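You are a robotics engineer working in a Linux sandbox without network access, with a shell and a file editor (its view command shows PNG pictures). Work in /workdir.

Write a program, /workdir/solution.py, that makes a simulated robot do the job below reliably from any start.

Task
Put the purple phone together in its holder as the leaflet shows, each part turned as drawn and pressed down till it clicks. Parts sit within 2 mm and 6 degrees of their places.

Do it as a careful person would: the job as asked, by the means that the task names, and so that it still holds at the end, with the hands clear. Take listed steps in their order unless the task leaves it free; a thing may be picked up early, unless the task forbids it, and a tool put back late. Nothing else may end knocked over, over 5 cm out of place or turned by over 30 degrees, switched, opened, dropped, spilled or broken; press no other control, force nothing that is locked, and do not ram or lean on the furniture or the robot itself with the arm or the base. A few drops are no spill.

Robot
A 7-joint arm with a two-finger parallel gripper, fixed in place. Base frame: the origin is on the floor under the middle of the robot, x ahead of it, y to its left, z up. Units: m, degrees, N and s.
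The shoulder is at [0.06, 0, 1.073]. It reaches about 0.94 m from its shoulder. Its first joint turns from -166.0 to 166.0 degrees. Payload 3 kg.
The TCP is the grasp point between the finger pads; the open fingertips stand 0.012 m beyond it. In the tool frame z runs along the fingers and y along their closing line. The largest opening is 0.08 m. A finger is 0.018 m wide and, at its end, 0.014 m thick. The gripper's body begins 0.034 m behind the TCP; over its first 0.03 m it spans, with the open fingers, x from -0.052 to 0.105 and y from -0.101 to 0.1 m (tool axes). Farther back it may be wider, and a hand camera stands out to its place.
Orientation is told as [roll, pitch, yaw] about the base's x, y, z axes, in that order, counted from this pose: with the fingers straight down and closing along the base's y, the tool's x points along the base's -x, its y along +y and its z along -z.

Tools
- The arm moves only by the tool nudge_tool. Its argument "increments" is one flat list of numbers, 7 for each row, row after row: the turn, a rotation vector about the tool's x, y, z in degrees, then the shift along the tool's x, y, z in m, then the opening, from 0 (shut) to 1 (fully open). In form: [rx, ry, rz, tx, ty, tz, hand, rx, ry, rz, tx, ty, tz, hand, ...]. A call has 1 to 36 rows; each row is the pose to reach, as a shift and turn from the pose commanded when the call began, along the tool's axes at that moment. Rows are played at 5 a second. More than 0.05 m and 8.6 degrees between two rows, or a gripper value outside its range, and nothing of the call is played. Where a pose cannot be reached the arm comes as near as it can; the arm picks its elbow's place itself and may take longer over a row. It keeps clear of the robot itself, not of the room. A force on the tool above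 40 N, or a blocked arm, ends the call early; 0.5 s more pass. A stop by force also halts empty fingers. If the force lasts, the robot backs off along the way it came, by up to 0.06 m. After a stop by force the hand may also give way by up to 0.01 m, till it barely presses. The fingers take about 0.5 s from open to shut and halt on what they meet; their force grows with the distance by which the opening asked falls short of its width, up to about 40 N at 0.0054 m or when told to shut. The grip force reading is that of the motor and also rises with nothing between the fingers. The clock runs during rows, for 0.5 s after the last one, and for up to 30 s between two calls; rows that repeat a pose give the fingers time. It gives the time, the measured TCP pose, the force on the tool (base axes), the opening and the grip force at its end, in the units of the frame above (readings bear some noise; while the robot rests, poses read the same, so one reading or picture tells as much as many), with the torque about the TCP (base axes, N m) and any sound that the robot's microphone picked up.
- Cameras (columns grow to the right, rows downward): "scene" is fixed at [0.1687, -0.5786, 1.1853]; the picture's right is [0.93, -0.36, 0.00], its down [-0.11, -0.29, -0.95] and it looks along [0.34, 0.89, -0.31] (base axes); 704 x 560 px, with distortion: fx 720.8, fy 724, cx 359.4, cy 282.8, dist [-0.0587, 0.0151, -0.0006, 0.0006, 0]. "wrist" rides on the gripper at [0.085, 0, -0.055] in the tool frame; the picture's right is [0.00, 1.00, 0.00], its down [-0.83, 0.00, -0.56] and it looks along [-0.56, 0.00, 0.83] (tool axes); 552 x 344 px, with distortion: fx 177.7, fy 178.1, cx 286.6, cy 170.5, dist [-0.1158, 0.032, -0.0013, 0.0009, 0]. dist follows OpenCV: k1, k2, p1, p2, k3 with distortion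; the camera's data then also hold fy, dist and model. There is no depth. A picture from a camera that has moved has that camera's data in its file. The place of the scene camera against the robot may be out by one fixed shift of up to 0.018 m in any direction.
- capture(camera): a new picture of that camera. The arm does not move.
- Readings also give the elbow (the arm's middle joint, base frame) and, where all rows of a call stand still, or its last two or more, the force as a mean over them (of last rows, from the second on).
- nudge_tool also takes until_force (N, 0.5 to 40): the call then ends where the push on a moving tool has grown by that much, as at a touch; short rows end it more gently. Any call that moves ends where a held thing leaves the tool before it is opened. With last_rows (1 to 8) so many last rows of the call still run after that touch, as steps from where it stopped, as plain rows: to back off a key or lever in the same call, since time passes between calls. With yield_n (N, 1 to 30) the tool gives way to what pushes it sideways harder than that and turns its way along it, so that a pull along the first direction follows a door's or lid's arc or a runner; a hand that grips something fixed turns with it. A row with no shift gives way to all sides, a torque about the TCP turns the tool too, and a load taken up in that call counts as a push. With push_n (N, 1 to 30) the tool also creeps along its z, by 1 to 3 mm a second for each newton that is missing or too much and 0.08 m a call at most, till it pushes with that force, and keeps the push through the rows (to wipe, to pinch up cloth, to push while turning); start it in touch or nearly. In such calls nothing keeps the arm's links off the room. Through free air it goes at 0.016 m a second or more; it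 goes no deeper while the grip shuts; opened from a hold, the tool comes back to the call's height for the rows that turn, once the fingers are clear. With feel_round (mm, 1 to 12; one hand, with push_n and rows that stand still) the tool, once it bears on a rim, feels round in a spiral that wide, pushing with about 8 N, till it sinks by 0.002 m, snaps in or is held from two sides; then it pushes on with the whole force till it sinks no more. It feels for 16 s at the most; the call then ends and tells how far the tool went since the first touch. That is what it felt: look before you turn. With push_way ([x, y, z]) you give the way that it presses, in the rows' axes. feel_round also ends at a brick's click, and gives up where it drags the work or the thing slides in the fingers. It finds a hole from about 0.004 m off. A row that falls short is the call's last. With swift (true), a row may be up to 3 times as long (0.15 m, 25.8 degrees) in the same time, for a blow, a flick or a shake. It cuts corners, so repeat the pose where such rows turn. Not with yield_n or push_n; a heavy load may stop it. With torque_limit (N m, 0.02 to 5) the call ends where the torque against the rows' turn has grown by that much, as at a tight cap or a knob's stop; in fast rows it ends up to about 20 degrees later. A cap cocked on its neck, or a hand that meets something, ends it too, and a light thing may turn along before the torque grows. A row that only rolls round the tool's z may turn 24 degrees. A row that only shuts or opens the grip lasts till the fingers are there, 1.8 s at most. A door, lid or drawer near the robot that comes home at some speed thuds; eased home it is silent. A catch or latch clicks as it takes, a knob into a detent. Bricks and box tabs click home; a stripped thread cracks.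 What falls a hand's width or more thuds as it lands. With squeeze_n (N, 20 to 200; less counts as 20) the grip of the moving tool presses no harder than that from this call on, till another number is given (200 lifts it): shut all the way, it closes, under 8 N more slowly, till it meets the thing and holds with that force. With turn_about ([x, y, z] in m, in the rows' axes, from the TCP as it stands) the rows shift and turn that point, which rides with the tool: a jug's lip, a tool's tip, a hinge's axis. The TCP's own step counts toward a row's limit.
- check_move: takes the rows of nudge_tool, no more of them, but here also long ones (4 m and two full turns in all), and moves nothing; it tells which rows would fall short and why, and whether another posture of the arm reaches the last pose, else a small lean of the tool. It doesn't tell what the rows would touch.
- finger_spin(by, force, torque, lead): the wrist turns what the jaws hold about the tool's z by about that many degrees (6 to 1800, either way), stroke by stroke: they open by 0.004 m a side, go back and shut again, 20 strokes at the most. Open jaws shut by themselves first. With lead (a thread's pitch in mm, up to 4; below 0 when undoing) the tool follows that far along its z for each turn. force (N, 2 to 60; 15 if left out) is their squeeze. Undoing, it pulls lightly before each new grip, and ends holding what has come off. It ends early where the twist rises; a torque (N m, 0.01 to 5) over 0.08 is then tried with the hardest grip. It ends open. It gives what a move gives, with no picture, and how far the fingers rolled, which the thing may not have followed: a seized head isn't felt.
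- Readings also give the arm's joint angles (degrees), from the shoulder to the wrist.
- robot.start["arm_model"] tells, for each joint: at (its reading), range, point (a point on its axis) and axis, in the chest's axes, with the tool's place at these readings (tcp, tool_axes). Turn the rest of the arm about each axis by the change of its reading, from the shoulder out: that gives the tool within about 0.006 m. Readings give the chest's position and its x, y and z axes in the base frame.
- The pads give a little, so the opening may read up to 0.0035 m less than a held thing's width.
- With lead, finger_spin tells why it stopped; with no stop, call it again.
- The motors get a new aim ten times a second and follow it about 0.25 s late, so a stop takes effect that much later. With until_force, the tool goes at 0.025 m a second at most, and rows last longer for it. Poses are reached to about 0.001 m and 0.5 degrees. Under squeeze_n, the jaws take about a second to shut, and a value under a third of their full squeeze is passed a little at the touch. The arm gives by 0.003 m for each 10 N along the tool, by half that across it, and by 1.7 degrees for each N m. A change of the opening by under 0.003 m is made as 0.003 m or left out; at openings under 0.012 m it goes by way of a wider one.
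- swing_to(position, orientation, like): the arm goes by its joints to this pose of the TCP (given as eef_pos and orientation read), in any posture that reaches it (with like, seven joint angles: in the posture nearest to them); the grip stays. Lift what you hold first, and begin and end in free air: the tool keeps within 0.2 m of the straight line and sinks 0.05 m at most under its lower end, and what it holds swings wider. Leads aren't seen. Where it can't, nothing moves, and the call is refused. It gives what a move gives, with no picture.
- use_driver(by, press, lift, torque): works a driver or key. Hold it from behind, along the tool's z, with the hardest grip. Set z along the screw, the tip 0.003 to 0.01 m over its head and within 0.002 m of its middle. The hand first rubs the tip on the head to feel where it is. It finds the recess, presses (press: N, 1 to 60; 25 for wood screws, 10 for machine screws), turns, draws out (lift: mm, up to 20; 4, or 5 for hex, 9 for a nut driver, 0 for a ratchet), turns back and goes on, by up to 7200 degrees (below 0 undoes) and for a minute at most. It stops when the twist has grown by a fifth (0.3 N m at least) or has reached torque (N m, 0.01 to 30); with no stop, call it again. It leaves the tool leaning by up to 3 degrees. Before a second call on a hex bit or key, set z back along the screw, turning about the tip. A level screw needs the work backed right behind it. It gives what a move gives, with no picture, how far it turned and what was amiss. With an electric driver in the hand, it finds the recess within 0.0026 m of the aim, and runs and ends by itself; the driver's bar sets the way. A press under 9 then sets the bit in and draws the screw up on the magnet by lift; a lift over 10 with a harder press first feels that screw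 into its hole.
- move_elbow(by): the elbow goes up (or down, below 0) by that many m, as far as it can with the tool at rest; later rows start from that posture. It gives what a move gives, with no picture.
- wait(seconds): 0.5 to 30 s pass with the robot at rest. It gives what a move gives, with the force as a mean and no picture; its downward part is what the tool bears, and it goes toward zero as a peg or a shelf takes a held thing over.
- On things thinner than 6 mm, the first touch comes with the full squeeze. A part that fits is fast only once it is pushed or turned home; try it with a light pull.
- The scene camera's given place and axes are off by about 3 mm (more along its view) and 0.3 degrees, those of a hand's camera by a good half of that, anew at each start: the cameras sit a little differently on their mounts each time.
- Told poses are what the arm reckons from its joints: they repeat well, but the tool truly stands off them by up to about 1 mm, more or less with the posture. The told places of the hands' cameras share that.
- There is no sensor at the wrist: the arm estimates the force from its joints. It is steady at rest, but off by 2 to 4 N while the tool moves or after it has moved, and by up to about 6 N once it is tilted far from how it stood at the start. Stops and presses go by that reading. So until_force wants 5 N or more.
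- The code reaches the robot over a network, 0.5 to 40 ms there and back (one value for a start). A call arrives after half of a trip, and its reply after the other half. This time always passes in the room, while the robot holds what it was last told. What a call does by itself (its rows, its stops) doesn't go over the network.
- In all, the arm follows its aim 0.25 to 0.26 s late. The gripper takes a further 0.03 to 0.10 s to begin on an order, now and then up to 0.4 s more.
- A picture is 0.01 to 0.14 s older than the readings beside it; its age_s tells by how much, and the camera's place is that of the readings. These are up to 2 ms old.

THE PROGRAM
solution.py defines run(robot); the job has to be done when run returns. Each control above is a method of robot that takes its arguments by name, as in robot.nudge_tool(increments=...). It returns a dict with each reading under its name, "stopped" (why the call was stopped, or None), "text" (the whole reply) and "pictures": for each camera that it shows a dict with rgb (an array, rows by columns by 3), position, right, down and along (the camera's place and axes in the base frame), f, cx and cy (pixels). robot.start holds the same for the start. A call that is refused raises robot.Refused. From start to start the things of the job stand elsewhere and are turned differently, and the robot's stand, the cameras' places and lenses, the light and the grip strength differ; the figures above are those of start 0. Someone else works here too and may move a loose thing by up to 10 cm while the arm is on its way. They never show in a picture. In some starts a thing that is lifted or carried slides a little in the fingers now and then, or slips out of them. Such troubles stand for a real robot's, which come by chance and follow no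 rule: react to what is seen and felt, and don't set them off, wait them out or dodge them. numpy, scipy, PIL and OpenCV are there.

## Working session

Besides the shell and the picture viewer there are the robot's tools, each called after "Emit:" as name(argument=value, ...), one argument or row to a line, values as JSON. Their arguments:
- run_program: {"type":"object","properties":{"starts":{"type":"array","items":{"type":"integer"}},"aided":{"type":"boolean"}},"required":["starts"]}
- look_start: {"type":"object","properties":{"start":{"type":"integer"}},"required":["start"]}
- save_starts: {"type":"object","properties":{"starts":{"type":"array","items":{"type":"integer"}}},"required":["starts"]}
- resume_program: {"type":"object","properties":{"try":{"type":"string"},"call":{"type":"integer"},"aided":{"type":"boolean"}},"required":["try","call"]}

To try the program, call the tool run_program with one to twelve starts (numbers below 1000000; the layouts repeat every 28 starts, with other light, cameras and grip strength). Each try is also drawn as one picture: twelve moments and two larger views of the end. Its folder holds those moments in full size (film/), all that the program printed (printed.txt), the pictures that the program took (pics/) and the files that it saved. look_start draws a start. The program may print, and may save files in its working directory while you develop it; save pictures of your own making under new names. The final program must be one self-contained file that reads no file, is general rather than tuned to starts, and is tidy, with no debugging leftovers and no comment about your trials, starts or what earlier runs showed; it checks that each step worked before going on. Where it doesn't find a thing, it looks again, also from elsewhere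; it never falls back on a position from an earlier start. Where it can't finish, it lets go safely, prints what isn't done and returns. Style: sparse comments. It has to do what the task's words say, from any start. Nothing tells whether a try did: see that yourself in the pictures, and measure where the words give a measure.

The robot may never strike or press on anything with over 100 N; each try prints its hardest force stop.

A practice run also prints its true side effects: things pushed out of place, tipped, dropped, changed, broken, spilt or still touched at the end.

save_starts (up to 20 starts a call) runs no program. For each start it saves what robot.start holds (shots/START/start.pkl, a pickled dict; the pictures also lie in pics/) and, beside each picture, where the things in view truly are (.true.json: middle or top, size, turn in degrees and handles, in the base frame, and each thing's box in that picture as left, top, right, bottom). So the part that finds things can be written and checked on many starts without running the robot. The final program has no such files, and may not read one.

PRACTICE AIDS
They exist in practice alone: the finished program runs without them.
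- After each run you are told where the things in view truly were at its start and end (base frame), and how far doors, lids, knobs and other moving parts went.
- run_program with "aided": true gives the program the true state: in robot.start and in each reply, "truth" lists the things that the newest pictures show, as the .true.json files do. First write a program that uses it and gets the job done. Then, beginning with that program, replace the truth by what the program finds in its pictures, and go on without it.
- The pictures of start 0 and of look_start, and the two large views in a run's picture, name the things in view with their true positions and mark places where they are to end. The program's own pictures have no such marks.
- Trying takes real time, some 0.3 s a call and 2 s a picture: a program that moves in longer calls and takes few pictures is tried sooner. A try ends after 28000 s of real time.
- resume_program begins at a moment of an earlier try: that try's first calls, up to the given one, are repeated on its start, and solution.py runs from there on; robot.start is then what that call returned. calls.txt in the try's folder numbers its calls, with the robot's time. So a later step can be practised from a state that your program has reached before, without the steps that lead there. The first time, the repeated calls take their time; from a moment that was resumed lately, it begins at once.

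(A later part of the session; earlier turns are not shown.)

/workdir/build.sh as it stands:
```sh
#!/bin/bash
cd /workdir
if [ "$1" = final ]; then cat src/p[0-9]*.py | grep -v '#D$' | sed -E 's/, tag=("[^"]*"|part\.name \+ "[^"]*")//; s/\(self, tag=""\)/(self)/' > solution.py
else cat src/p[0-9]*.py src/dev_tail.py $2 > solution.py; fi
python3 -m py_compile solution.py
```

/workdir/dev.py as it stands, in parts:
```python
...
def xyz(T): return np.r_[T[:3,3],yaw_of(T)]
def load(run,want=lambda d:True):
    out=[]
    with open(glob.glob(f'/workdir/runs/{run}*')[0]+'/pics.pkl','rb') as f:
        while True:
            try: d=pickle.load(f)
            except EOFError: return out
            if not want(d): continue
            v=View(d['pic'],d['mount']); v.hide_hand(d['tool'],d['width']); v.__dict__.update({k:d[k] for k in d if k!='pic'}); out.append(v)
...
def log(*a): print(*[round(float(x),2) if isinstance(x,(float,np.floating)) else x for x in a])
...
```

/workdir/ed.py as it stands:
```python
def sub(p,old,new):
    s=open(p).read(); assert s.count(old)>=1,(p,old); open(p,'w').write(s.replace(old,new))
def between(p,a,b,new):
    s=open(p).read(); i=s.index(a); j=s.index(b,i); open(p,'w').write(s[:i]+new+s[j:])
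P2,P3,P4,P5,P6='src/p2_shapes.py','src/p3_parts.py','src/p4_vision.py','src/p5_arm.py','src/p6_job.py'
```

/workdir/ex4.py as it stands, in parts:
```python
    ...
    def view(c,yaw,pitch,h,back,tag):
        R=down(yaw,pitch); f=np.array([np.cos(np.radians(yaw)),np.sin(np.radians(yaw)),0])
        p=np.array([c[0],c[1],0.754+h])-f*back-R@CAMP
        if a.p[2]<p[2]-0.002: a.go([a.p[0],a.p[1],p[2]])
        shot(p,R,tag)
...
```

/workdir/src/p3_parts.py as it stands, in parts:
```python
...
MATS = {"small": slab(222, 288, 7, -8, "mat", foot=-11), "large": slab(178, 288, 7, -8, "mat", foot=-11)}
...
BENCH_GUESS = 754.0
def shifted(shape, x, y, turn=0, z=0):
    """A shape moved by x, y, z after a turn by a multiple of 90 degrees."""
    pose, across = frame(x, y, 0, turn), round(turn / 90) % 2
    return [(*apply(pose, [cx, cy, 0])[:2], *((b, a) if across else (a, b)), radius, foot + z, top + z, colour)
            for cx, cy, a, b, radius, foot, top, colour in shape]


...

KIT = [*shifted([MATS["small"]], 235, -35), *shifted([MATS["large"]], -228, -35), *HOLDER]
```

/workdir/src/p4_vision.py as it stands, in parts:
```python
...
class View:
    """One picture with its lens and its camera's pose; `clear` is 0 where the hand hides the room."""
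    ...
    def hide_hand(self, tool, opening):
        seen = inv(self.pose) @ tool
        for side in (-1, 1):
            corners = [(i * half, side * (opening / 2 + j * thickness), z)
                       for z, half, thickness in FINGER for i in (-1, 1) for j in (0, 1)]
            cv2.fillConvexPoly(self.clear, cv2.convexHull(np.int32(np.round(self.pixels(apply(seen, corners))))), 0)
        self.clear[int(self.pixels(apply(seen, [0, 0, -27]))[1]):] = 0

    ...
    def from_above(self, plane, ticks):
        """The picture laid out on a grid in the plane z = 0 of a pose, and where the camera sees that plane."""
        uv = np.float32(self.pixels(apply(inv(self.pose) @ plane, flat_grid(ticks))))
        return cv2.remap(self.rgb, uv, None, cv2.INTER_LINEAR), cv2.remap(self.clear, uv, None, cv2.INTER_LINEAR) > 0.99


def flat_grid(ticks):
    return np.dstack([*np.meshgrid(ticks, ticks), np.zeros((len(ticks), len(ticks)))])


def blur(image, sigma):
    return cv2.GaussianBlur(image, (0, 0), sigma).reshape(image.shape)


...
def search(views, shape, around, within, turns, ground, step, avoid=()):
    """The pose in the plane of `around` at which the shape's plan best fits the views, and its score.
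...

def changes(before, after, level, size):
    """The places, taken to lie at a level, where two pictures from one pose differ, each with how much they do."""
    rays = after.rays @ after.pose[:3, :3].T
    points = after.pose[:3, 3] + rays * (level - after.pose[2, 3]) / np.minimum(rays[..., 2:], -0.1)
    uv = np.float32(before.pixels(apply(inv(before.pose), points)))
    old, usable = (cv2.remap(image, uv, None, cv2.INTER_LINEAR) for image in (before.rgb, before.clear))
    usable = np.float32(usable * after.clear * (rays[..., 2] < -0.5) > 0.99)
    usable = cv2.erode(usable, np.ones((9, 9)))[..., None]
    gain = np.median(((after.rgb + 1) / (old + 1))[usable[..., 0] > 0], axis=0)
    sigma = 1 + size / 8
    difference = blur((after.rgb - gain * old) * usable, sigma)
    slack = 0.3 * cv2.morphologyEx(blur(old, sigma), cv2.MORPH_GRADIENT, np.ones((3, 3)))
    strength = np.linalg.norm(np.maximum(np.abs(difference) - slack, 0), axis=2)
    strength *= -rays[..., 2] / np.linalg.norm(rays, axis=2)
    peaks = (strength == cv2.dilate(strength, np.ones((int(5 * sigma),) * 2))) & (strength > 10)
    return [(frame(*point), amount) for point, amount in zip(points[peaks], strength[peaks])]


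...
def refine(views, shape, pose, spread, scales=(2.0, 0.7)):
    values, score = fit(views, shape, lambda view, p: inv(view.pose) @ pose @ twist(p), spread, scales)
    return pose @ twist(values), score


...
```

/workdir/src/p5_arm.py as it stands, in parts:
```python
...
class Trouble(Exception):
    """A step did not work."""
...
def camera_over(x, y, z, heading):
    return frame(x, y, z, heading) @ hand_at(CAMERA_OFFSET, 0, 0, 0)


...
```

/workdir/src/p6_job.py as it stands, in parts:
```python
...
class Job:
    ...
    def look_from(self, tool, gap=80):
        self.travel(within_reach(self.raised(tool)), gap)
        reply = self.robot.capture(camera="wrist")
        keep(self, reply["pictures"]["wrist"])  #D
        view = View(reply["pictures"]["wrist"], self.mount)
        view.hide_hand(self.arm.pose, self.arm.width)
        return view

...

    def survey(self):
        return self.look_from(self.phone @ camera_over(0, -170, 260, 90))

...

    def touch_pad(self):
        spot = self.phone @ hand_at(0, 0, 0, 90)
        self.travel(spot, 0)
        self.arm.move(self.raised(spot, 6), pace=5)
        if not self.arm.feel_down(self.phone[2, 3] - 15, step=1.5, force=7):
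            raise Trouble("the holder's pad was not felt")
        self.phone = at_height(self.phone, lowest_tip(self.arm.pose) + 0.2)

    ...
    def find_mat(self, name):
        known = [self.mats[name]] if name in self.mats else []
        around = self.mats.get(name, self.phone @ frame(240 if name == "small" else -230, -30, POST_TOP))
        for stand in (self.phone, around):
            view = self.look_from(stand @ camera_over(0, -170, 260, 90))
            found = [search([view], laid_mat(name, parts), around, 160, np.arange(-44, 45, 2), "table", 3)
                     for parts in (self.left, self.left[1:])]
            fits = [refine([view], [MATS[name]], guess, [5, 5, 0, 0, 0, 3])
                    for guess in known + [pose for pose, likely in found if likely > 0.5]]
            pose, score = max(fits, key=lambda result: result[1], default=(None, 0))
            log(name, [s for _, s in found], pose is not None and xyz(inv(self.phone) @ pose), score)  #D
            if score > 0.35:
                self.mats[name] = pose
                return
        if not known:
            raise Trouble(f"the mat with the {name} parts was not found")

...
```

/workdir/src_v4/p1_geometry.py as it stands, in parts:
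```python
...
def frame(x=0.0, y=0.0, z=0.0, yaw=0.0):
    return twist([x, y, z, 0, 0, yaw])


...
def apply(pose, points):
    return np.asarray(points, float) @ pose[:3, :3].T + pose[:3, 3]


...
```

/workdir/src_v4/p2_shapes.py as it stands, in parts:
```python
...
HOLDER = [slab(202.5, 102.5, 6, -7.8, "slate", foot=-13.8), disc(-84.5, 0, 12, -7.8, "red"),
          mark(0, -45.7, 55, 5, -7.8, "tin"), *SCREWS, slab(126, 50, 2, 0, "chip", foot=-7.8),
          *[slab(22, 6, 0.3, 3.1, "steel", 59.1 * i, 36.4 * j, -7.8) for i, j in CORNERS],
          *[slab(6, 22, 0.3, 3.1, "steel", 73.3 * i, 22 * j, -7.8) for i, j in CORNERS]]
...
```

```bash
cd /workdir && cat > t7.py <<'EOF'
from dev import *
def dark_between_blue(view,avoid=None):
    step, best = 5, []
    ticks=np.arange(-850,851,step)
    for turn in range(-150, 61, 5):
        plane=frame(0,0,BENCH_GUESS,turn)
        photo,seen=view.from_above(plane,ticks)
        red,_,blue=np.moveaxis(photo,2,0)
        mat=np.float32(blue>1.5*red+25)
        dark=np.float32(seen*(photo.max(2)<0.55*np.median(view.rgb)))*(1-mat)
        def share(m,a,b,x=0,y=0): return np.roll(cv2.blur(m,(a//step,b//step)),(-y//step,-x//step),(0,1))
        sc=(share(dark,200,100)*(1-share(dark,200,40,0,-75))*(0.1+share(mat,100,220,215,-30))*(0.1+share(mat,100,220,-215,-30)))
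        sc[ticks<0]=0
        if avoid is not None: sc*=np.linalg.norm(apply(plane,flat_grid(ticks))[...,:2]-avoid[:2,3],axis=2)>100
        r,c=np.unravel_index(sc.argmax(),sc.shape); best.append((sc[r,c],plane@frame(ticks[c],ticks[r])))
    return max(best,key=lambda b:b[0])
for s in list(range(56,70))+list(range(14)):
    st=pickle.load(open(f'shots/{s}/start.pkl','rb')); v=View(st['pictures']['scene'])
    t0=time.time(); out=[]
    av=[(frame(60,0),430)]
    p,sc=search([v],KIT,frame(60,0,BENCH_GUESS),850,np.arange(-135,45,7.5),'table',8,av)
    q,sq=search([v],KIT,frame(60,0,BENCH_GUESS),850,np.arange(-135,45,7.5),'table',8,av+[(p,120)])
    a,pa=dark_between_blue(v); b,pb=dark_between_blue(v,pa)
    print(s,'(%4d %4d %4d) %.2f vs %.2f'%(*xyz(p)[[0,1,3]],sc,sq),'  |  (%4d %4d %4d) %.2f vs %.2f'%(*xyz(pa)[[0,1,3]],a,b),round(time.time()-t0,1))
EOF
python3 t7.py
```

```text
56 ( 588  360  -89) 0.55 vs 0.49   |  ( 626  331  -95) 0.63 vs 0.19 3.2
57 ( 604  280  -82) 0.63 vs 0.47   |  ( 607  281  -75) 0.63 vs 0.19 3.0
58 ( 300  576  -45) 0.56 vs 0.47   |  ( 293  582  -40) 0.62 vs 0.17 3.1
59 ( 572  320  -89) 0.56 vs 0.39   |  ( 622  306 -100) 0.53 vs 0.15 3.1
60 ( 228  616  -59) 0.56 vs 0.46   |  ( 229  576  -45) 0.63 vs 0.23 3.3
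61 ( 276  608  -59) 0.53 vs 0.45   |  ( 265  588  -55) 0.50 vs 0.13 2.6
62 ( 260  600  -45) 0.62 vs 0.50   |  ( 289  586  -40) 0.56 vs 0.20 2.9
63 ( 300  600  -45) 0.58 vs 0.47   |  ( 335  619  -55) 0.68 vs 0.16 2.7
64 ( 220  584  -45) 0.55 vs 0.47   |  ( 233  574  -40) 0.64 vs 0.16 2.9
65 ( 236  592  -45) 0.59 vs 0.47   |  ( 270  616  -55) 0.60 vs 0.16 3.1
66 ( 580  296  -82) 0.48 vs 0.46   |  ( 624  306  -95) 0.54 vs 0.26 2.9
67 ( 572  352  -89) 0.52 vs 0.47   |  ( 619  312  -95) 0.53 vs 0.26 2.9
68 ( 540  328  -89) 0.56 vs 0.49   |  ( 563  316 -100) 0.49 vs 0.11 3.1
69 ( 620  360  -89) 0.57 vs 0.47   |  ( 674  325  -89) 0.56 vs 0.22 2.8
0 ( 596  352  -89) 0.63 vs 0.48   |  ( 604  308  -95) 0.65 vs 0.21 2.9
1 ( 588  280  -82) 0.55 vs 0.37   |  ( 624  320  -89) 0.57 vs 0.26 2.9
2 ( 300  600  -45) 0.60 vs 0.46   |  ( 310  587  -40) 0.66 vs 0.20 2.8
3 ( 596  312  -89) 0.58 vs 0.49   |  ( 621  295  -85) 0.66 vs 0.14 3.0
4 ( 244  608  -59) 0.54 vs 0.37   |  ( 228  591  -40) 0.55 vs 0.16 3.1
5 ( 244  600  -52) 0.54 vs 0.47   |  ( 276  590  -55) 0.50 vs 0.13 3.0
6 ( 252  584  -45) 0.59 vs 0.46   |  ( 300  576  -45) 0.56 vs 0.29 3.0
7 ( 300  592  -45) 0.59 vs 0.46   |  ( 347  604  -50) 0.67 vs 0.15 2.8
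8 ( 244  608  -59) 0.54 vs 0.50   |  ( 226  580  -40) 0.61 vs 0.12 2.8
9 ( 236  576  -45) 0.59 vs 0.49   |  ( 288  581  -50) 0.56 vs 0.15 2.8
10 ( 588  304  -82) 0.51 vs 0.47   |  ( 610  280  -80) 0.55 vs 0.12 2.8
11 ( 564  368  -89) 0.50 vs 0.39   |  ( 624  366  -95) 0.55 vs 0.22 2.9
12 ( 516  328  -89) 0.55 vs 0.38   |  ( 573  361  -95) 0.54 vs 0.25 3.0
13 ( 684  352  -89) 0.53 vs 0.47   |  ( 679  355  -89) 0.54 vs 0.19 3.0
```

```bash
cd /workdir && cp -r src src_v5 && python3 - <<'EOF'
from ed import *
sub(P3,'''KIT = [*shifted([MATS["small"]], 235, -35), *shifted([MATS["large"]], -228, -35), *HOLDER]


''','')
sub(P4,'''def changes(before''','''def between_mats(view, step=5):
    """The likeliest rough pose of a dark plate that has a blue mat at either end, and its score."""
    def share(mask, length, width, x=0, y=0):
        return np.roll(cv2.blur(np.float32(mask), (length // step, width // step)), (-y // step, -x // step), (0, 1))

    ticks, found = np.arange(-850, 851, step), []
    for turn in range(-150, 61, 5):
        plane = frame(0, 0, BENCH_GUESS, turn)
        photo, seen = view.from_above(plane, ticks)
        blue = photo[..., 2] > 1.5 * photo[..., 0] + 25
        dark = seen & ~blue & (photo.max(2) < 0.55 * np.median(view.rgb))
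        scores = share(dark, 200, 100) * (1 - share(dark, 200, 40, y=-75)) * (ticks[:, None] > 300)
        scores *= (0.1 + share(blue, 100, 220, 215, -30)) * (0.1 + share(blue, 100, 220, -215, -30))
        row, column = np.unravel_index(scores.argmax(), scores.shape)
        found.append((plane @ frame(ticks[column], ticks[row]), scores.max()))
    return max(found, key=lambda guess: guess[1])


def changes(before''')
between(P6,'    def survey(self):','    def touch_pad','''    def survey(self, spot):
        return self.look_from(spot @ camera_over(0, -170, 260, 90))

    def first_views(self):
        yield View(self.robot.start["pictures"]["scene"])
        for bearing in (30, 65, 0, 100):
            yield self.survey(frame(yaw=bearing) @ frame(600, 0, BENCH_GUESS + 20, -90))

    def find_holder(self):
        for guess, likely in map(between_mats, self.first_views()):
            log("guess", xyz(guess), likely)  #D
            if likely > 0.2:
                view = self.survey(guess)
                pose, _ = search([view], HOLDER, guess, 100, np.arange(-30, 31, 3), None, 2.5)
                self.phone, score = refine([view], HOLDER, pose, [5, 5, 0, 0, 0, 3])
                log("survey", xyz(self.phone), score)  #D
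                if score > 0.45:
                    return
        raise Trouble("the holder was not found")

''')
sub(P6,'view = self.look_from(stand @ camera_over(0, -170, 260, 90))','view = self.survey(stand)')
EOF
cat > t8.py <<'EOF'
from dev import *
for d in pickle.load(open('tmp/surveys.pkl','rb')):
    v=View(d['pic'],d['mount']); v.hide_hand(d['tool'],d['width'])
    p,a=between_mats(v)
    print(d['run'][9:],'(%4d %4d %4d) %.2f'%(*xyz(p)[[0,1,3]],a),end=' | ')
for s in list(range(56,70))+list(range(14)):
    st=pickle.load(open(f'shots/{s}/start.pkl','rb')); p,a=between_mats(View(st['pictures']['scene'])); print(s,'(%4d %4d %4d) %.2f'%(*xyz(p)[[0,1,3]],a),end=' | ')
EOF
python3 t8.py
```

```text
Traceback (most recent call last):
  File "<stdin>", line 2, in <module>
  File "/workdir/ed.py", line 2, in sub
    s=open(p).read(); assert s.count(old)>=1,(p,old); open(p,'w').write(s.replace(old,new))
                             ^^^^^^^^^^^^^^^
AssertionError: ('src/p3_parts.py', 'KIT = [*shifted([MATS["small"]], 235, -35), *shifted([MATS["large"]], -228, -35), *HOLDER]\n\n\n')
Traceback (most recent call last):
  File "/workdir/t8.py", line 4, in <module>
    p,a=between_mats(v)
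        ^^^^^^^^^^^^
NameError: name 'between_mats' is not defined
```

```bash
cd /workdir && grep -n KIT src/*; tail -c 200 src/p3*| cat -A | tail -4; head -3 src/p4* | cat -A
```

```text
src/p3_parts.py:106:KIT = [*shifted([MATS["small"]], 235, -35), *shifted([MATS["large"]], -228, -35), *HOLDER]
src/p6_job.py:73:        yield search([scene], KIT, self.phone, 600, np.arange(-135, 45, 7.5), "table", 8)[0]
            if (inset := max(min(a, b) / 4, 2.5)) < min(a, b)]$
$
$
KIT = [*shifted([MATS["small"]], 235, -35), *shifted([MATS["large"]], -228, -35), *HOLDER]$
$
$
# ---------------------------------------------------------------- seeing$
```

```bash
cd /workdir && python3 - <<'EOF'
from ed import *
sub(P3,'''

KIT = [*shifted([MATS["small"]], 235, -35), *shifted([MATS["large"]], -228, -35), *HOLDER]
''','')
sub(P4,'''def changes(before''','''def between_mats(view, step=5):
    """The likeliest rough pose of a dark plate that has a blue mat at either end, and its score."""
    def share(mask, length, width, x=0, y=0):
        return np.roll(cv2.blur(np.float32(mask), (length // step, width // step)), (-y // step, -x // step), (0, 1))

    ticks, found = np.arange(-850, 851, step), []
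    for turn in range(-150, 61, 5):
        plane = frame(0, 0, BENCH_GUESS, turn)
        photo, seen = view.from_above(plane, ticks)
        blue = photo[..., 2] > 1.5 * photo[..., 0] + 25
        dark = seen & ~blue & (photo.max(2) < 0.55 * np.median(view.rgb))
        scores = share(dark, 200, 100) * (1 - share(dark, 200, 40, y=-75)) * (ticks[:, None] > 300)
        scores *= (0.1 + share(blue, 100, 220, 215, -30)) * (0.1 + share(blue, 100, 220, -215, -30))
        row, column = np.unravel_index(scores.argmax(), scores.shape)
        found.append((plane @ frame(ticks[column], ticks[row]), scores.max()))
    return max(found, key=lambda guess: guess[1])


def changes(before''')
between(P6,'    def survey(self):','    def touch_pad','''    def survey(self, spot):
        return self.look_from(spot @ camera_over(0, -170, 260, 90))

    def first_views(self):
        yield View(self.robot.start["pictures"]["scene"])
        for bearing in (30, 65, 0, 100):
            yield self.survey(frame(yaw=bearing) @ frame(600, 0, BENCH_GUESS + 20, -90))

    def find_holder(self):
        for guess, likely in map(between_mats, self.first_views()):
            log("guess", xyz(guess), likely)  #D
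            if likely > 0.2:
                view = self.survey(guess)
                pose, _ = search([view], HOLDER, guess, 100, np.arange(-30, 31, 3), None, 2.5)
                self.phone, score = refine([view], HOLDER, pose, [5, 5, 0, 0, 0, 3])
                log("survey", xyz(self.phone), score)  #D
                if score > 0.45:
                    return
        raise Trouble("the holder was not found")

''')
sub(P6,'view = self.look_from(stand @ camera_over(0, -170, 260, 90))','view = self.survey(stand)')
EOF
tail -5 src/p3*; python3 t8.py
```

```text
def post_under(part):
    layers = [layer for layer in part.shape if layer[5] == 0 or layer is part.body]
    return [slab(a - inset, b - inset, 0, foot, "mat", x, y, -8) for x, y, a, b, _, foot, *_ in layers
            if (inset := max(min(a, b) / 4, 2.5)) < min(a, b)]
start29 ( 619  310  -89) 0.50 | start32 ( 229  576  -45) 0.48 | start34 ( 252  616  -50) 0.46 | start35 ( 334  594  -55) 0.49 | start36 ( 218  579  -40) 0.50 | start37 ( 288  581  -50) 0.43 | start38 ( 619  307  -95) 0.50 | start39 ( 619  370  -89) 0.42 | start40 ( 568  356  -95) 0.48 | start41 ( 669  355  -89) 0.44 | start60 ( 222  583  -40) 0.55 | start63 ( 341  593  -55) 0.51 | start36 ( 218  579  -40) 0.50 | start39 ( 617  347  -95) 0.23 | start1 ( 614  310  -89) 0.48 | start6 ( 252  616  -50) 0.49 | start41 ( 654  285 -100) 0.17 | start56 ( 609  346  -80) 0.28 | start56 ( 616  332  -95) 0.54 | start57 ( 614  310  -89) 0.51 | start58 ( 297  579  -40) 0.52 | start59 ( 611  298 -100) 0.49 | start60 ( 226  579  -45) 0.55 | start61 ( 252  604  -40) 0.19 | start61 ( 294  579  -59) 0.16 | start61 ( 257  604  -59) 0.46 | start62 ( 252  616  -50) 0.48 | start63 ( 343  594  -50) 0.52 | start64 ( 222  583  -40) 0.52 | start65 ( 245  617  -55) 0.47 |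 start66 ( 617  232  -95) 0.15 | start66 ( 619  312  -95) 0.50 | start66 ( 586 1037  -75) 0.03 | start66 ( 622  226  -95) 0.10 | start66 ( 224  921   50) 0.01 | start66 ( 605  240  -89) 0.39 | start67 ( 604  289 -100) 0.18 | start67 ( 618  357  -95) 0.46 | start68 ( 559  353 -100) 0.48 | start69 ( 669  360  -89) 0.47 | start84 ( 614  340  -89) 0.54 | start85 ( 589  776  -95) 0.02 | start85 ( 619  315  -89) 0.47 | 56 ( 626  331  -95) 0.63 | 57 ( 607  281  -75) 0.63 | 58 ( 293  582  -40) 0.62 | 59 ( 622  306 -100) 0.53 | 60 ( 229  576  -45) 0.63 | 61 ( 265  588  -55) 0.50 | 62 ( 289  586  -40) 0.56 | 63 ( 335  619  -55) 0.68 | 64 ( 233  574  -40) 0.64 | 65 ( 270  616  -55) 0.60 | 66 ( 624  306  -95) 0.54 | 67 ( 619  312  -95) 0.53 | 68 ( 563  316 -100) 0.49 | 69 ( 674  325  -89) 0.56 | 0 ( 604  308  -95) 0.65 | 1 ( 624  320  -89) 0.57 | 2 ( 310  587  -40) 0.66 | 3 ( 621  295  -85) 0.66 | 4 ( 228  591  -40) 0.55 | 5 ( 276  590  -55) 0.50 | 6 ( 300  576  -45) 0.56 | 7 ( 347  604  -50) 0.67 | 8 ( 226  580  -40) 0.61 | 9 ( 288  581  -50) 0.56 | 10 ( 610  280  -80) 0.55 | 11 ( 624  366  -95) 0.55 | 12 ( 573  361  -95) 0.54 | 13 ( 679  355  -89) 0.54 | 
```

```bash
cd /workdir && sed -i 's/if likely > 0.2:/if likely > 0.12:/' src/p6_job.py && cat > x25.py <<'EOF'
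_adv = Job.advance
def adv(s, *a):
    if time.time() - T0 > 1000: log("  GIVEUP"); raise s.robot.Refused("dev time cap")
    return _adv(s, *a)
Job.advance = adv
EOF
./build.sh dev x25.py
```

```text
(no output)
```

Emit:
run_program(
  starts=[66,67,68,69,84,85,86,87,88,89,90,91],
  aided=true,
)

```text
start 66: the program ran to its end; ended at 1132 s after 921 calls; force stops 1, the hardest at 40 N; side effects: none; picture: runs/055_start66/film.png
truly, at the start (base frame, m): phone chassis middle [0.477, 0.511, 0.755], turned -93.0 degrees; logic board middle [0.571, 0.507, 0.753], turned -93.0 degrees; port board middle [0.639, 0.173, 0.753], turned -85.0 degrees; selfie camera middle [0.643, 0.119, 0.753], turned -85.0 degrees; ear speaker middle [0.648, 0.065, 0.753], turned -85.0 degrees; headphone module middle [0.653, 0.011, 0.753], turned -85.0 degrees; speaker block middle [0.589, 0.168, 0.754], turned -85.0 degrees; coin motor middle [0.593, 0.114, 0.753], turned -85.0 degrees; wide camera middle [0.598, 0.061, 0.753], turned -85.0 degrees; zoom camera middle [0.603, 0.007, 0.753], turned -85.0 degrees; square shield middle [0.537, 0.164, 0.752], turned -85.0 degrees; long shield middle [0.542, 0.11, 0.752], turned -85.0 degrees; micro sim middle [0.546, 0.056, 0.751], turned -85.0 degrees; memory card middle [0.551, 0.002, 0.751], turned -85.0 degrees; link board middle [0.485, 0.159, 0.752], turned -85.0 degrees; pouch battery middle [0.703, 0.151, 0.753], turned -85.0 degrees
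truly, at the end (base frame, m): phone chassis middle [0.625, 0.31, 0.758], turned -90.0 degrees; back shell middle [0.625, 0.31, 0.761], turned -90.0 degrees; camera bezel middle [0.614, 0.353, 0.764], turned -90.0 degrees; large parts rest middle [0.569, 0.507, 0.748], turned -93.0 degrees; phone leaflet middle [0.924, 0.367, 0.873], turned -89.0 degrees; small parts rest middle [0.6, 0.088, 0.748], turned -85.0 degrees; port cover middle [0.685, 0.7, 0.754], turned 0.0 degrees; power bank top middle [0.6, 0.728, 0.756], turned -90.0 degrees; plus plate middle [0.515, 0.728, 0.752], turned -90.0 degrees

start 67: the program ran to its end; ended at 1686 s after 1123 calls; force stops 1, the hardest at 40 N; side effects: none; picture: runs/055_start67/film.png
truly, at the start (base frame, m): phone chassis middle [0.468, 0.56, 0.755], turned -89.0 degrees; logic board middle [0.562, 0.562, 0.753], turned -89.0 degrees; port board middle [0.605, 0.218, 0.753], turned -88.0 degrees; selfie camera middle [0.606, 0.164, 0.753], turned -88.0 degrees; ear speaker middle [0.607, 0.11, 0.753], turned -88.0 degrees; headphone module middle [0.609, 0.056, 0.753], turned -88.0 degrees; speaker block middle [0.555, 0.216, 0.754], turned -88.0 degrees; coin motor middle [0.556, 0.162, 0.753], turned -88.0 degrees; wide camera middle [0.557, 0.108, 0.753], turned -88.0 degrees; zoom camera middle [0.559, 0.054, 0.753], turned -88.0 degrees; square shield middle [0.503, 0.215, 0.752], turned -88.0 degrees; long shield middle [0.504, 0.161, 0.752], turned -88.0 degrees; micro sim middle [0.506, 0.107, 0.751], turned -88.0 degrees; memory card middle [0.507, 0.053, 0.751], turned -88.0 degrees; link board middle [0.451, 0.214, 0.752], turned -88.0 degrees; pouch battery middle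 [0.667, 0.192, 0.753], turned -88.0 degrees
truly, at the end (base frame, m): phone chassis middle [0.625, 0.36, 0.758], turned -90.0 degrees; logic board middle [0.625, 0.364, 0.758], turned -90.0 degrees; port board middle [0.61, 0.302, 0.758], turned -90.0 degrees; selfie camera middle [0.609, 0.421, 0.758], turned -87.0 degrees; ear speaker middle [0.625, 0.421, 0.758], turned -90.0 degrees; headphone module middle [0.641, 0.421, 0.758], turned -90.0 degrees; speaker block middle [0.634, 0.302, 0.759], turned -90.0 degrees; coin motor middle [0.649, 0.302, 0.758], turned -94.0 degrees; wide camera middle [0.606, 0.403, 0.76], turned -90.0 degrees; zoom camera middle [0.622, 0.403, 0.76], turned -90.0 degrees; square shield middle [0.642, 0.403, 0.759], turned -90.0 degrees; long shield middle [0.509, 0.162, 0.752], turned -87.0 degrees; micro sim middle [0.509, 0.108, 0.751], turned -86.0 degrees; memory card middle [0.491, 0.031, 0.743], turned -92.0 degrees; link board middle [0.455, 0.215, 0.752], turned -89.0 degrees; pouch battery middle [0.671, 0.194, 0.753], turned -89.0 degrees
Stopped: dev time cap. Not fitted: memory card, micro sim, long shield, link board, pouch battery, antenna cover, charging coil, back shell, camera bezel.

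start 68: the program ran to its end; ended at 2011 s after 1292 calls; force stops 0; side effects: none; picture: runs/055_start68/film.png
truly, at the start (base frame, m): phone chassis middle [0.449, 0.548, 0.755], turned -84.0 degrees; logic board middle [0.543, 0.557, 0.753], turned -84.0 degrees; port board middle [0.562, 0.174, 0.753], turned -90.0 degrees; selfie camera middle [0.562, 0.12, 0.753], turned -90.0 degrees; ear speaker middle [0.562, 0.066, 0.753], turned -90.0 degrees; headphone module middle [0.562, 0.012, 0.753], turned -90.0 degrees; speaker block middle [0.512, 0.174, 0.754], turned -90.0 degrees; coin motor middle [0.512, 0.12, 0.753], turned -90.0 degrees; wide camera middle [0.512, 0.066, 0.753], turned -90.0 degrees; zoom camera middle [0.512, 0.012, 0.753], turned -90.0 degrees; square shield middle [0.46, 0.174, 0.752], turned -90.0 degrees; long shield middle [0.46, 0.12, 0.752], turned -90.0 degrees; micro sim middle [0.46, 0.066, 0.751], turned -90.0 degrees; memory card middle [0.46, 0.012, 0.751], turned -90.0 degrees; link board middle [0.408, 0.174, 0.752], turned -90.0 degrees; pouch battery middle [0.624, 0.147, 0.753], turned -90.0 degrees
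truly, at the end (base frame, m): phone chassis middle [0.575, 0.36, 0.758], turned -90.0 degrees; logic board middle [0.575, 0.364, 0.758], turned -90.0 degrees; port board middle [0.56, 0.302, 0.758], turned -89.0 degrees; selfie camera middle [0.559, 0.421, 0.758], turned -89.0 degrees; ear speaker middle [0.575, 0.421, 0.758], turned -90.0 degrees; headphone module middle [0.591, 0.421, 0.758], turned -90.0 degrees; speaker block middle [0.583, 0.302, 0.759], turned -90.0 degrees; coin motor middle [0.599, 0.302, 0.758], turned -95.0 degrees; wide camera middle [0.556, 0.403, 0.76], turned -90.0 degrees; zoom camera middle [0.572, 0.403, 0.76], turned -90.0 degrees; square shield middle [0.592, 0.403, 0.759], turned -89.0 degrees; long shield middle [0.554, 0.375, 0.759], turned -90.0 degrees; micro sim middle [0.554, 0.348, 0.76], turned -90.0 degrees; memory card middle [0.554, 0.33, 0.76], turned -90.0 degrees; link board middle [0.409, 0.181, 0.75], turned -90.0 degrees; pouch battery middle [0.624, 0.147, 0.753], turned -90.0 degrees
Stopped: dev time cap. Not fitted: link board, pouch battery, antenna cover, charging coil, back shell, camera bezel.

start 69: the program ran to its end; ended at 1491 s after 1152 calls; force stops 1, the hardest at 40 N; side effects: none; picture: runs/055_start69/film.png
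truly, at the start (base frame, m): phone chassis middle [0.519, 0.583, 0.755], turned -96.0 degrees; logic board middle [0.612, 0.574, 0.753], turned -96.0 degrees; port board middle [0.669, 0.198, 0.753], turned -91.0 degrees; selfie camera middle [0.668, 0.144, 0.753], turned -91.0 degrees; ear speaker middle [0.667, 0.09, 0.753], turned -91.0 degrees; headphone module middle [0.666, 0.036, 0.753], turned -91.0 degrees; speaker block middle [0.619, 0.199, 0.754], turned -91.0 degrees; coin motor middle [0.618, 0.145, 0.753], turned -91.0 degrees; wide camera middle [0.617, 0.091, 0.753], turned -91.0 degrees; zoom camera middle [0.616, 0.037, 0.753], turned -91.0 degrees; square shield middle [0.567, 0.2, 0.752], turned -91.0 degrees; long shield middle [0.566, 0.146, 0.752], turned -91.0 degrees; micro sim middle [0.565, 0.092, 0.751], turned -91.0 degrees; memory card middle [0.564, 0.038, 0.751], turned -91.0 degrees; link board middle [0.515, 0.201, 0.752], turned -91.0 degrees; pouch battery middle [0.73, 0.17, 0.753], turned -91.0 degrees
truly, at the end (base frame, m): phone chassis middle [0.675, 0.36, 0.758], turned -90.0 degrees; back shell middle [0.675, 0.36, 0.761], turned -90.0 degrees; camera bezel middle [0.664, 0.403, 0.764], turned -90.0 degrees; large parts rest middle [0.61, 0.574, 0.748], turned -96.0 degrees; phone leaflet middle [0.971, 0.431, 0.873], turned -86.0 degrees; small parts rest middle [0.622, 0.118, 0.748], turned -91.0 degrees; port cover middle [0.735, 0.75, 0.754], turned 0.0 degrees; power bank top middle [0.65, 0.778, 0.756], turned -90.0 degrees; plus plate middle [0.565, 0.778, 0.752], turned -90.0 degrees

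start 84: the program ran to its end; ended at 1476 s after 883 calls; force stops 0; side effects: none; picture: runs/055_start84/film.png
truly, at the start (base frame, m): phone chassis middle [0.483, 0.607, 0.755], turned -93.0 degrees; logic board middle [0.577, 0.601, 0.753], turned -93.0 degrees; port board middle [0.617, 0.217, 0.753], turned -85.0 degrees; selfie camera middle [0.622, 0.163, 0.753], turned -85.0 degrees; ear speaker middle [0.626, 0.109, 0.753], turned -85.0 degrees; headphone module middle [0.63, 0.055, 0.753], turned -85.0 degrees; speaker block middle [0.567, 0.212, 0.754], turned -85.0 degrees; coin motor middle [0.572, 0.159, 0.753], turned -85.0 degrees; wide camera middle [0.576, 0.105, 0.753], turned -85.0 degrees; zoom camera middle [0.581, 0.051, 0.753], turned -85.0 degrees; square shield middle [0.515, 0.208, 0.752], turned -85.0 degrees; long shield middle [0.52, 0.154, 0.752], turned -85.0 degrees; micro sim middle [0.524, 0.101, 0.751], turned -85.0 degrees; memory card middle [0.529, 0.047, 0.751], turned -85.0 degrees; link board middle [0.464, 0.204, 0.752], turned -85.0 degrees; pouch battery middle [0.681, 0.195, 0.753], turned -85.0 degrees
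truly, at the end (base frame, m): phone chassis middle [0.625, 0.36, 0.758], turned -90.0 degrees; logic board middle [0.625, 0.364, 0.758], turned -90.0 degrees; port board middle [0.611, 0.302, 0.758], turned -90.0 degrees; selfie camera middle [0.609, 0.421, 0.758], turned -90.0 degrees; ear speaker middle [0.625, 0.421, 0.758], turned -90.0 degrees; headphone module middle [0.641, 0.421, 0.758], turned -90.0 degrees; speaker block middle [0.634, 0.302, 0.759], turned -90.0 degrees; coin motor middle [0.649, 0.302, 0.758], turned -90.0 degrees; wide camera middle [0.606, 0.403, 0.76], turned -90.0 degrees; zoom camera middle [0.622, 0.403, 0.76], turned -90.0 degrees; square shield middle [0.642, 0.403, 0.759], turned -90.0 degrees; long shield middle [0.52, 0.154, 0.752], turned -85.0 degrees; micro sim middle [0.537, 0.256, 0.74], turned 93.0 degrees; memory card middle [0.604, 0.33, 0.76], turned -90.0 degrees; link board middle [0.464, 0.204, 0.752], turned -85.0 degrees; pouch battery middle [0.681, 0.195, 0.753], turned -85.0 degrees
Stopped: dev time cap. Not fitted: micro sim, long shield, link board, pouch battery, antenna cover, charging coil, back shell, camera bezel.

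start 85: the program ran to its end; ended at 1131 s after 913 calls; force stops 0; side effects: none; picture: runs/055_start85/film.png
truly, at the start (base frame, m): phone chassis middle [0.473, 0.525, 0.755], turned -95.0 degrees; logic board middle [0.567, 0.516, 0.753], turned -95.0 degrees; port board middle [0.652, 0.129, 0.753], turned -86.0 degrees; selfie camera middle [0.656, 0.076, 0.753], turned -86.0 degrees; ear speaker middle [0.66, 0.022, 0.753], turned -86.0 degrees; headphone module middle [0.665, -0.032, 0.753], turned -86.0 degrees; speaker block middle [0.602, 0.126, 0.754], turned -86.0 degrees; coin motor middle [0.606, 0.072, 0.753], turned -86.0 degrees; wide camera middle [0.611, 0.018, 0.753], turned -86.0 degrees; zoom camera middle [0.615, -0.036, 0.753], turned -86.0 degrees; square shield middle [0.55, 0.121, 0.752], turned -86.0 degrees; long shield middle [0.555, 0.068, 0.752], turned -86.0 degrees; micro sim middle [0.559, 0.014, 0.751], turned -86.0 degrees; memory card middle [0.563, -0.04, 0.751], turned -86.0 degrees; link board middle [0.499, 0.117, 0.752], turned -86.0 degrees; pouch battery middle [0.716, 0.107, 0.753], turned -86.0 degrees
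truly, at the end (base frame, m): phone chassis middle [0.625, 0.31, 0.758], turned -90.0 degrees; back shell middle [0.625, 0.31, 0.761], turned -90.0 degrees; camera bezel middle [0.614, 0.353, 0.764], turned -90.0 degrees; large parts rest middle [0.565, 0.517, 0.748], turned -95.0 degrees; phone leaflet middle [0.902, 0.228, 0.873], turned -94.0 degrees; small parts rest middle [0.613, 0.044, 0.748], turned -86.0 degrees; port cover middle [0.685, 0.7, 0.754], turned 0.0 degrees; power bank top middle [0.6, 0.728, 0.756], turned -90.0 degrees; plus plate middle [0.515, 0.728, 0.752], turned -90.0 degrees

start 86: the program ran to its end; ended at 1510 s after 980 calls; force stops 0; side effects: none; picture: runs/055_start86/film.png
truly, at the start (base frame, m): phone chassis middle [0.064, 0.657, 0.755], turned -36.0 degrees; logic board middle [0.12, 0.733, 0.753], turned -36.0 degrees; port board middle [0.42, 0.491, 0.753], turned -40.0 degrees; selfie camera middle [0.461, 0.456, 0.753], turned -40.0 degrees; ear speaker middle [0.503, 0.422, 0.753], turned -40.0 degrees; headphone module middle [0.545, 0.387, 0.753], turned -40.0 degrees; speaker block middle [0.388, 0.452, 0.754], turned -40.0 degrees; coin motor middle [0.43, 0.418, 0.753], turned -40.0 degrees; wide camera middle [0.471, 0.383, 0.753], turned -40.0 degrees; zoom camera middle [0.513, 0.349, 0.753], turned -40.0 degrees; square shield middle [0.355, 0.412, 0.752], turned -40.0 degrees; long shield middle [0.396, 0.377, 0.752], turned -40.0 degrees; micro sim middle [0.438, 0.343, 0.751], turned -40.0 degrees; memory card middle [0.48, 0.309, 0.751], turned -40.0 degrees; link board middle [0.322, 0.372, 0.752], turned -40.0 degrees; pouch battery middle [0.48, 0.521, 0.753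], turned -40.0 degrees
truly, at the end (base frame, m): phone chassis middle [0.344, 0.37, 0.758], turned -133.0 degrees; logic board middle [0.346, 0.373, 0.759], turned -133.0 degrees; port board middle [0.294, 0.337, 0.756], turned -133.0 degrees; selfie camera middle [0.374, 0.426, 0.757], turned -133.0 degrees; ear speaker middle [0.385, 0.415, 0.759], turned -133.0 degrees; headphone module middle [0.397, 0.404, 0.761], turned -133.0 degrees; speaker block middle [0.31, 0.321, 0.759], turned -132.0 degrees; coin motor middle [0.322, 0.311, 0.761], turned -133.0 degrees; wide camera middle [0.359, 0.414, 0.758], turned -133.0 degrees; zoom camera middle [0.37, 0.403, 0.76], turned -133.0 degrees; square shield middle [0.385, 0.39, 0.762], turned -133.0 degrees; long shield middle [0.338, 0.395, 0.757], turned -133.0 degrees; micro sim middle [0.32, 0.376, 0.757], turned -133.0 degrees; pouch battery middle [0.481, 0.52, 0.753], turned -39.0 degrees; charging coil middle [0.564, 0.452, 0.752], turned -40.0 degrees; antenna cover middle [0.365, 0.337, 0.756], turned 50.0 degrees
Stopped: dev time cap. Not fitted: pouch battery, antenna cover, charging coil, back shell, camera bezel.

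start 87: the program ran to its end; ended at 1143 s after 908 calls; force stops 1, the hardest at 40 N; side effects: none; picture: runs/055_start87/film.png
truly, at the start (base frame, m): phone chassis middle [0.499, 0.538, 0.755], turned -88.0 degrees; logic board middle [0.593, 0.541, 0.753], turned -88.0 degrees; port board middle [0.621, 0.146, 0.753], turned -96.0 degrees; selfie camera middle [0.615, 0.092, 0.753], turned -96.0 degrees; ear speaker middle [0.609, 0.038, 0.753], turned -96.0 degrees; headphone module middle [0.603, -0.015, 0.753], turned -96.0 degrees; speaker block middle [0.571, 0.151, 0.754], turned -96.0 degrees; coin motor middle [0.565, 0.098, 0.753], turned -96.0 degrees; wide camera middle [0.559, 0.044, 0.753], turned -96.0 degrees; zoom camera middle [0.553, -0.01, 0.753], turned -96.0 degrees; square shield middle [0.52, 0.157, 0.752], turned -96.0 degrees; long shield middle [0.514, 0.104, 0.752], turned -96.0 degrees; micro sim middle [0.508, 0.05, 0.751], turned -96.0 degrees; memory card middle [0.502, -0.004, 0.751], turned -96.0 degrees; link board middle [0.468, 0.163, 0.752], turned -96.0 degrees; pouch battery middle [0.68, 0.112, 0.753], turned -96.0 degrees
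truly, at the end (base frame, m): phone chassis middle [0.625, 0.31, 0.758], turned -90.0 degrees; back shell middle [0.625, 0.31, 0.761], turned -90.0 degrees; camera bezel middle [0.614, 0.353, 0.764], turned -90.0 degrees; large parts rest middle [0.591, 0.541, 0.748], turned -88.0 degrees; phone leaflet middle [0.909, 0.243, 0.873], turned -105.0 degrees; small parts rest middle [0.567, 0.069, 0.748], turned -96.0 degrees; port cover middle [0.685, 0.7, 0.754], turned 0.0 degrees; power bank top middle [0.6, 0.728, 0.756], turned -90.0 degrees; plus plate middle [0.515, 0.728, 0.752], turned -90.0 degrees

start 88: the program ran to its end; ended at 1163 s after 941 calls; force stops 1, the hardest at 40 N; side effects: none; picture: runs/055_start88/film.png
truly, at the start (base frame, m): phone chassis middle [-0.002, 0.665, 0.755], turned -37.0 degrees; logic board middle [0.054, 0.74, 0.753], turned -37.0 degrees; port board middle [0.342, 0.496, 0.753], turned -57.0 degrees; selfie camera middle [0.371, 0.451, 0.753], turned -57.0 degrees; ear speaker middle [0.4, 0.406, 0.753], turned -57.0 degrees; headphone module middle [0.43, 0.36, 0.753], turned -57.0 degrees; speaker block middle [0.3, 0.469, 0.754], turned -57.0 degrees; coin motor middle [0.329, 0.424, 0.753], turned -57.0 degrees; wide camera middle [0.358, 0.378, 0.753], turned -57.0 degrees; zoom camera middle [0.388, 0.333, 0.753], turned -57.0 degrees; square shield middle [0.256, 0.441, 0.752], turned -57.0 degrees; long shield middle [0.285, 0.395, 0.752], turned -57.0 degrees; micro sim middle [0.315, 0.35, 0.751], turned -57.0 degrees; memory card middle [0.344, 0.305, 0.751], turned -57.0 degrees; link board middle [0.212, 0.412, 0.752], turned -57.0 degrees; pouch battery middle [0.408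, 0.507, 0.753], turned -57.0 degrees
truly, at the end (base frame, m): phone chassis middle [0.223, 0.59, 0.758], turned -45.0 degrees; back shell middle [0.223, 0.59, 0.761], turned -45.0 degrees; camera bezel middle [0.185, 0.613, 0.764], turned -45.0 degrees; large parts rest middle [0.053, 0.739, 0.748], turned -37.0 degrees; phone leaflet middle [0.385, 0.833, 0.873], turned -37.0 degrees; small parts rest middle [0.347, 0.403, 0.748], turned -57.0 degrees; port cover middle [-0.011, 0.909, 0.754], turned 45.0 degrees; power bank top middle [-0.091, 0.868, 0.756], turned -45.0 degrees; plus plate middle [-0.151, 0.808, 0.752], turned -45.0 degrees

start 89: the program ran to its end; ended at 1043 s after 859 calls; force stops 0; side effects: none; picture: runs/055_start89/film.png
truly, at the start (base frame, m): phone chassis middle [0.05, 0.674, 0.755], turned -32.0 degrees; logic board middle [0.099, 0.754, 0.753], turned -32.0 degrees; port board middle [0.353, 0.502, 0.753], turned -45.0 degrees; selfie camera middle [0.39, 0.463, 0.753], turned -45.0 degrees; ear speaker middle [0.428, 0.425, 0.753], turned -45.0 degrees; headphone module middle [0.466, 0.386, 0.753], turned -45.0 degrees; speaker block middle [0.317, 0.467, 0.754], turned -45.0 degrees; coin motor middle [0.355, 0.428, 0.753], turned -45.0 degrees; wide camera middle [0.393, 0.39, 0.753], turned -45.0 degrees; zoom camera middle [0.431, 0.351, 0.753], turned -45.0 degrees; square shield middle [0.28, 0.43, 0.752], turned -45.0 degrees; long shield middle [0.318, 0.392, 0.752], turned -45.0 degrees; micro sim middle [0.356, 0.353, 0.751], turned -45.0 degrees; memory card middle [0.394, 0.315, 0.751], turned -45.0 degrees; link board middle [0.243, 0.394, 0.752], turned -45.0 degrees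; pouch battery middle [0.416, 0.526, 0.753], turned -45.0 degrees
truly, at the end (base frame, m): phone chassis middle [0.258, 0.626, 0.758], turned -45.0 degrees; back shell middle [0.258, 0.626, 0.761], turned -45.0 degrees; camera bezel middle [0.22, 0.649, 0.764], turned -45.0 degrees; large parts rest middle [0.098, 0.752, 0.748], turned -32.0 degrees; phone leaflet middle [0.369, 0.908, 0.873], turned -43.0 degrees; small parts rest middle [0.377, 0.412, 0.748], turned -45.0 degrees; port cover middle [0.025, 0.944, 0.754], turned 45.0 degrees; power bank top middle [-0.055, 0.904, 0.756], turned -45.0 degrees; plus plate middle [-0.115, 0.844, 0.752], turned -45.0 degrees

start 90: the program ran to its end; ended at 1153 s after 938 calls; force stops 0; side effects: none; picture: runs/055_start90/film.png
truly, at the start (base frame, m): phone chassis middle [0.02, 0.676, 0.755], turned -45.0 degrees; logic board middle [0.087, 0.742, 0.753], turned -45.0 degrees; port board middle [0.379, 0.507, 0.753], turned -45.0 degrees; selfie camera middle [0.417, 0.469, 0.753], turned -45.0 degrees; ear speaker middle [0.455, 0.431, 0.753], turned -45.0 degrees; headphone module middle [0.494, 0.393, 0.753], turned -45.0 degrees; speaker block middle [0.344, 0.471, 0.754], turned -45.0 degrees; coin motor middle [0.382, 0.433, 0.753], turned -45.0 degrees; wide camera middle [0.42, 0.395, 0.753], turned -45.0 degrees; zoom camera middle [0.459, 0.357, 0.753], turned -45.0 degrees; square shield middle [0.307, 0.434, 0.752], turned -45.0 degrees; long shield middle [0.345, 0.396, 0.752], turned -45.0 degrees; micro sim middle [0.384, 0.358, 0.751], turned -45.0 degrees; memory card middle [0.422, 0.32, 0.751], turned -45.0 degrees; link board middle [0.27, 0.397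, 0.752], turned -45.0 degrees; pouch battery middle [0.442, 0.532, 0.753], turned -45.0 degrees
truly, at the end (base frame, m): phone chassis middle [0.258, 0.625, 0.758], turned -45.0 degrees; back shell middle [0.258, 0.625, 0.761], turned -45.0 degrees; camera bezel middle [0.22, 0.648, 0.764], turned -44.0 degrees; large parts rest middle [0.085, 0.741, 0.748], turned -45.0 degrees; phone leaflet middle [0.438, 0.823, 0.873], turned -46.0 degrees; small parts rest middle [0.404, 0.417, 0.748], turned -45.0 degrees; port cover middle [0.025, 0.944, 0.754], turned 45.0 degrees; power bank top middle [-0.055, 0.904, 0.756], turned -45.0 degrees; plus plate middle [-0.115, 0.844, 0.752], turned -45.0 degrees

start 91: the program ran to its end; ended at 1108 s after 887 calls; force stops 1, the hardest at 40 N; side effects: none; picture: runs/055_start91/film.png
truly, at the start (base frame, m): phone chassis middle [0.062, 0.706, 0.755], turned -50.0 degrees; logic board middle [0.134, 0.766, 0.753], turned -50.0 degrees; port board middle [0.439, 0.504, 0.753], turned -47.0 degrees; selfie camera middle [0.476, 0.464, 0.753], turned -47.0 degrees; ear speaker middle [0.513, 0.424, 0.753], turned -47.0 degrees; headphone module middle [0.549, 0.385, 0.753], turned -47.0 degrees; speaker block middle [0.403, 0.47, 0.754], turned -47.0 degrees; coin motor middle [0.439, 0.43, 0.753], turned -47.0 degrees; wide camera middle [0.476, 0.39, 0.753], turned -47.0 degrees; zoom camera middle [0.513, 0.351, 0.753], turned -47.0 degrees; square shield middle [0.365, 0.434, 0.752], turned -47.0 degrees; long shield middle [0.401, 0.395, 0.752], turned -47.0 degrees; micro sim middle [0.438, 0.355, 0.751], turned -47.0 degrees; memory card middle [0.475, 0.315, 0.751],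 turned -47.0 degrees; link board middle [0.326, 0.399, 0.752], turned -47.0 degrees; pouch battery middle [0.503, 0.526, 0.753], turned -47.0 degrees
truly, at the end (base frame, m): phone chassis middle [0.329, 0.626, 0.758], turned -45.0 degrees; back shell middle [0.329, 0.626, 0.761], turned -45.0 degrees; camera bezel middle [0.291, 0.649, 0.764], turned -45.0 degrees; large parts rest middle [0.133, 0.764, 0.748], turned -50.0 degrees; phone leaflet middle [0.564, 0.807, 0.873], turned -39.0 degrees; small parts rest middle [0.461, 0.413, 0.748], turned -47.0 degrees; port cover middle [0.095, 0.944, 0.754], turned 45.0 degrees; power bank top middle [0.016, 0.904, 0.756], turned -45.0 degrees; plus plate middle [-0.045, 0.844, 0.752], turned -45.0 degrees
```

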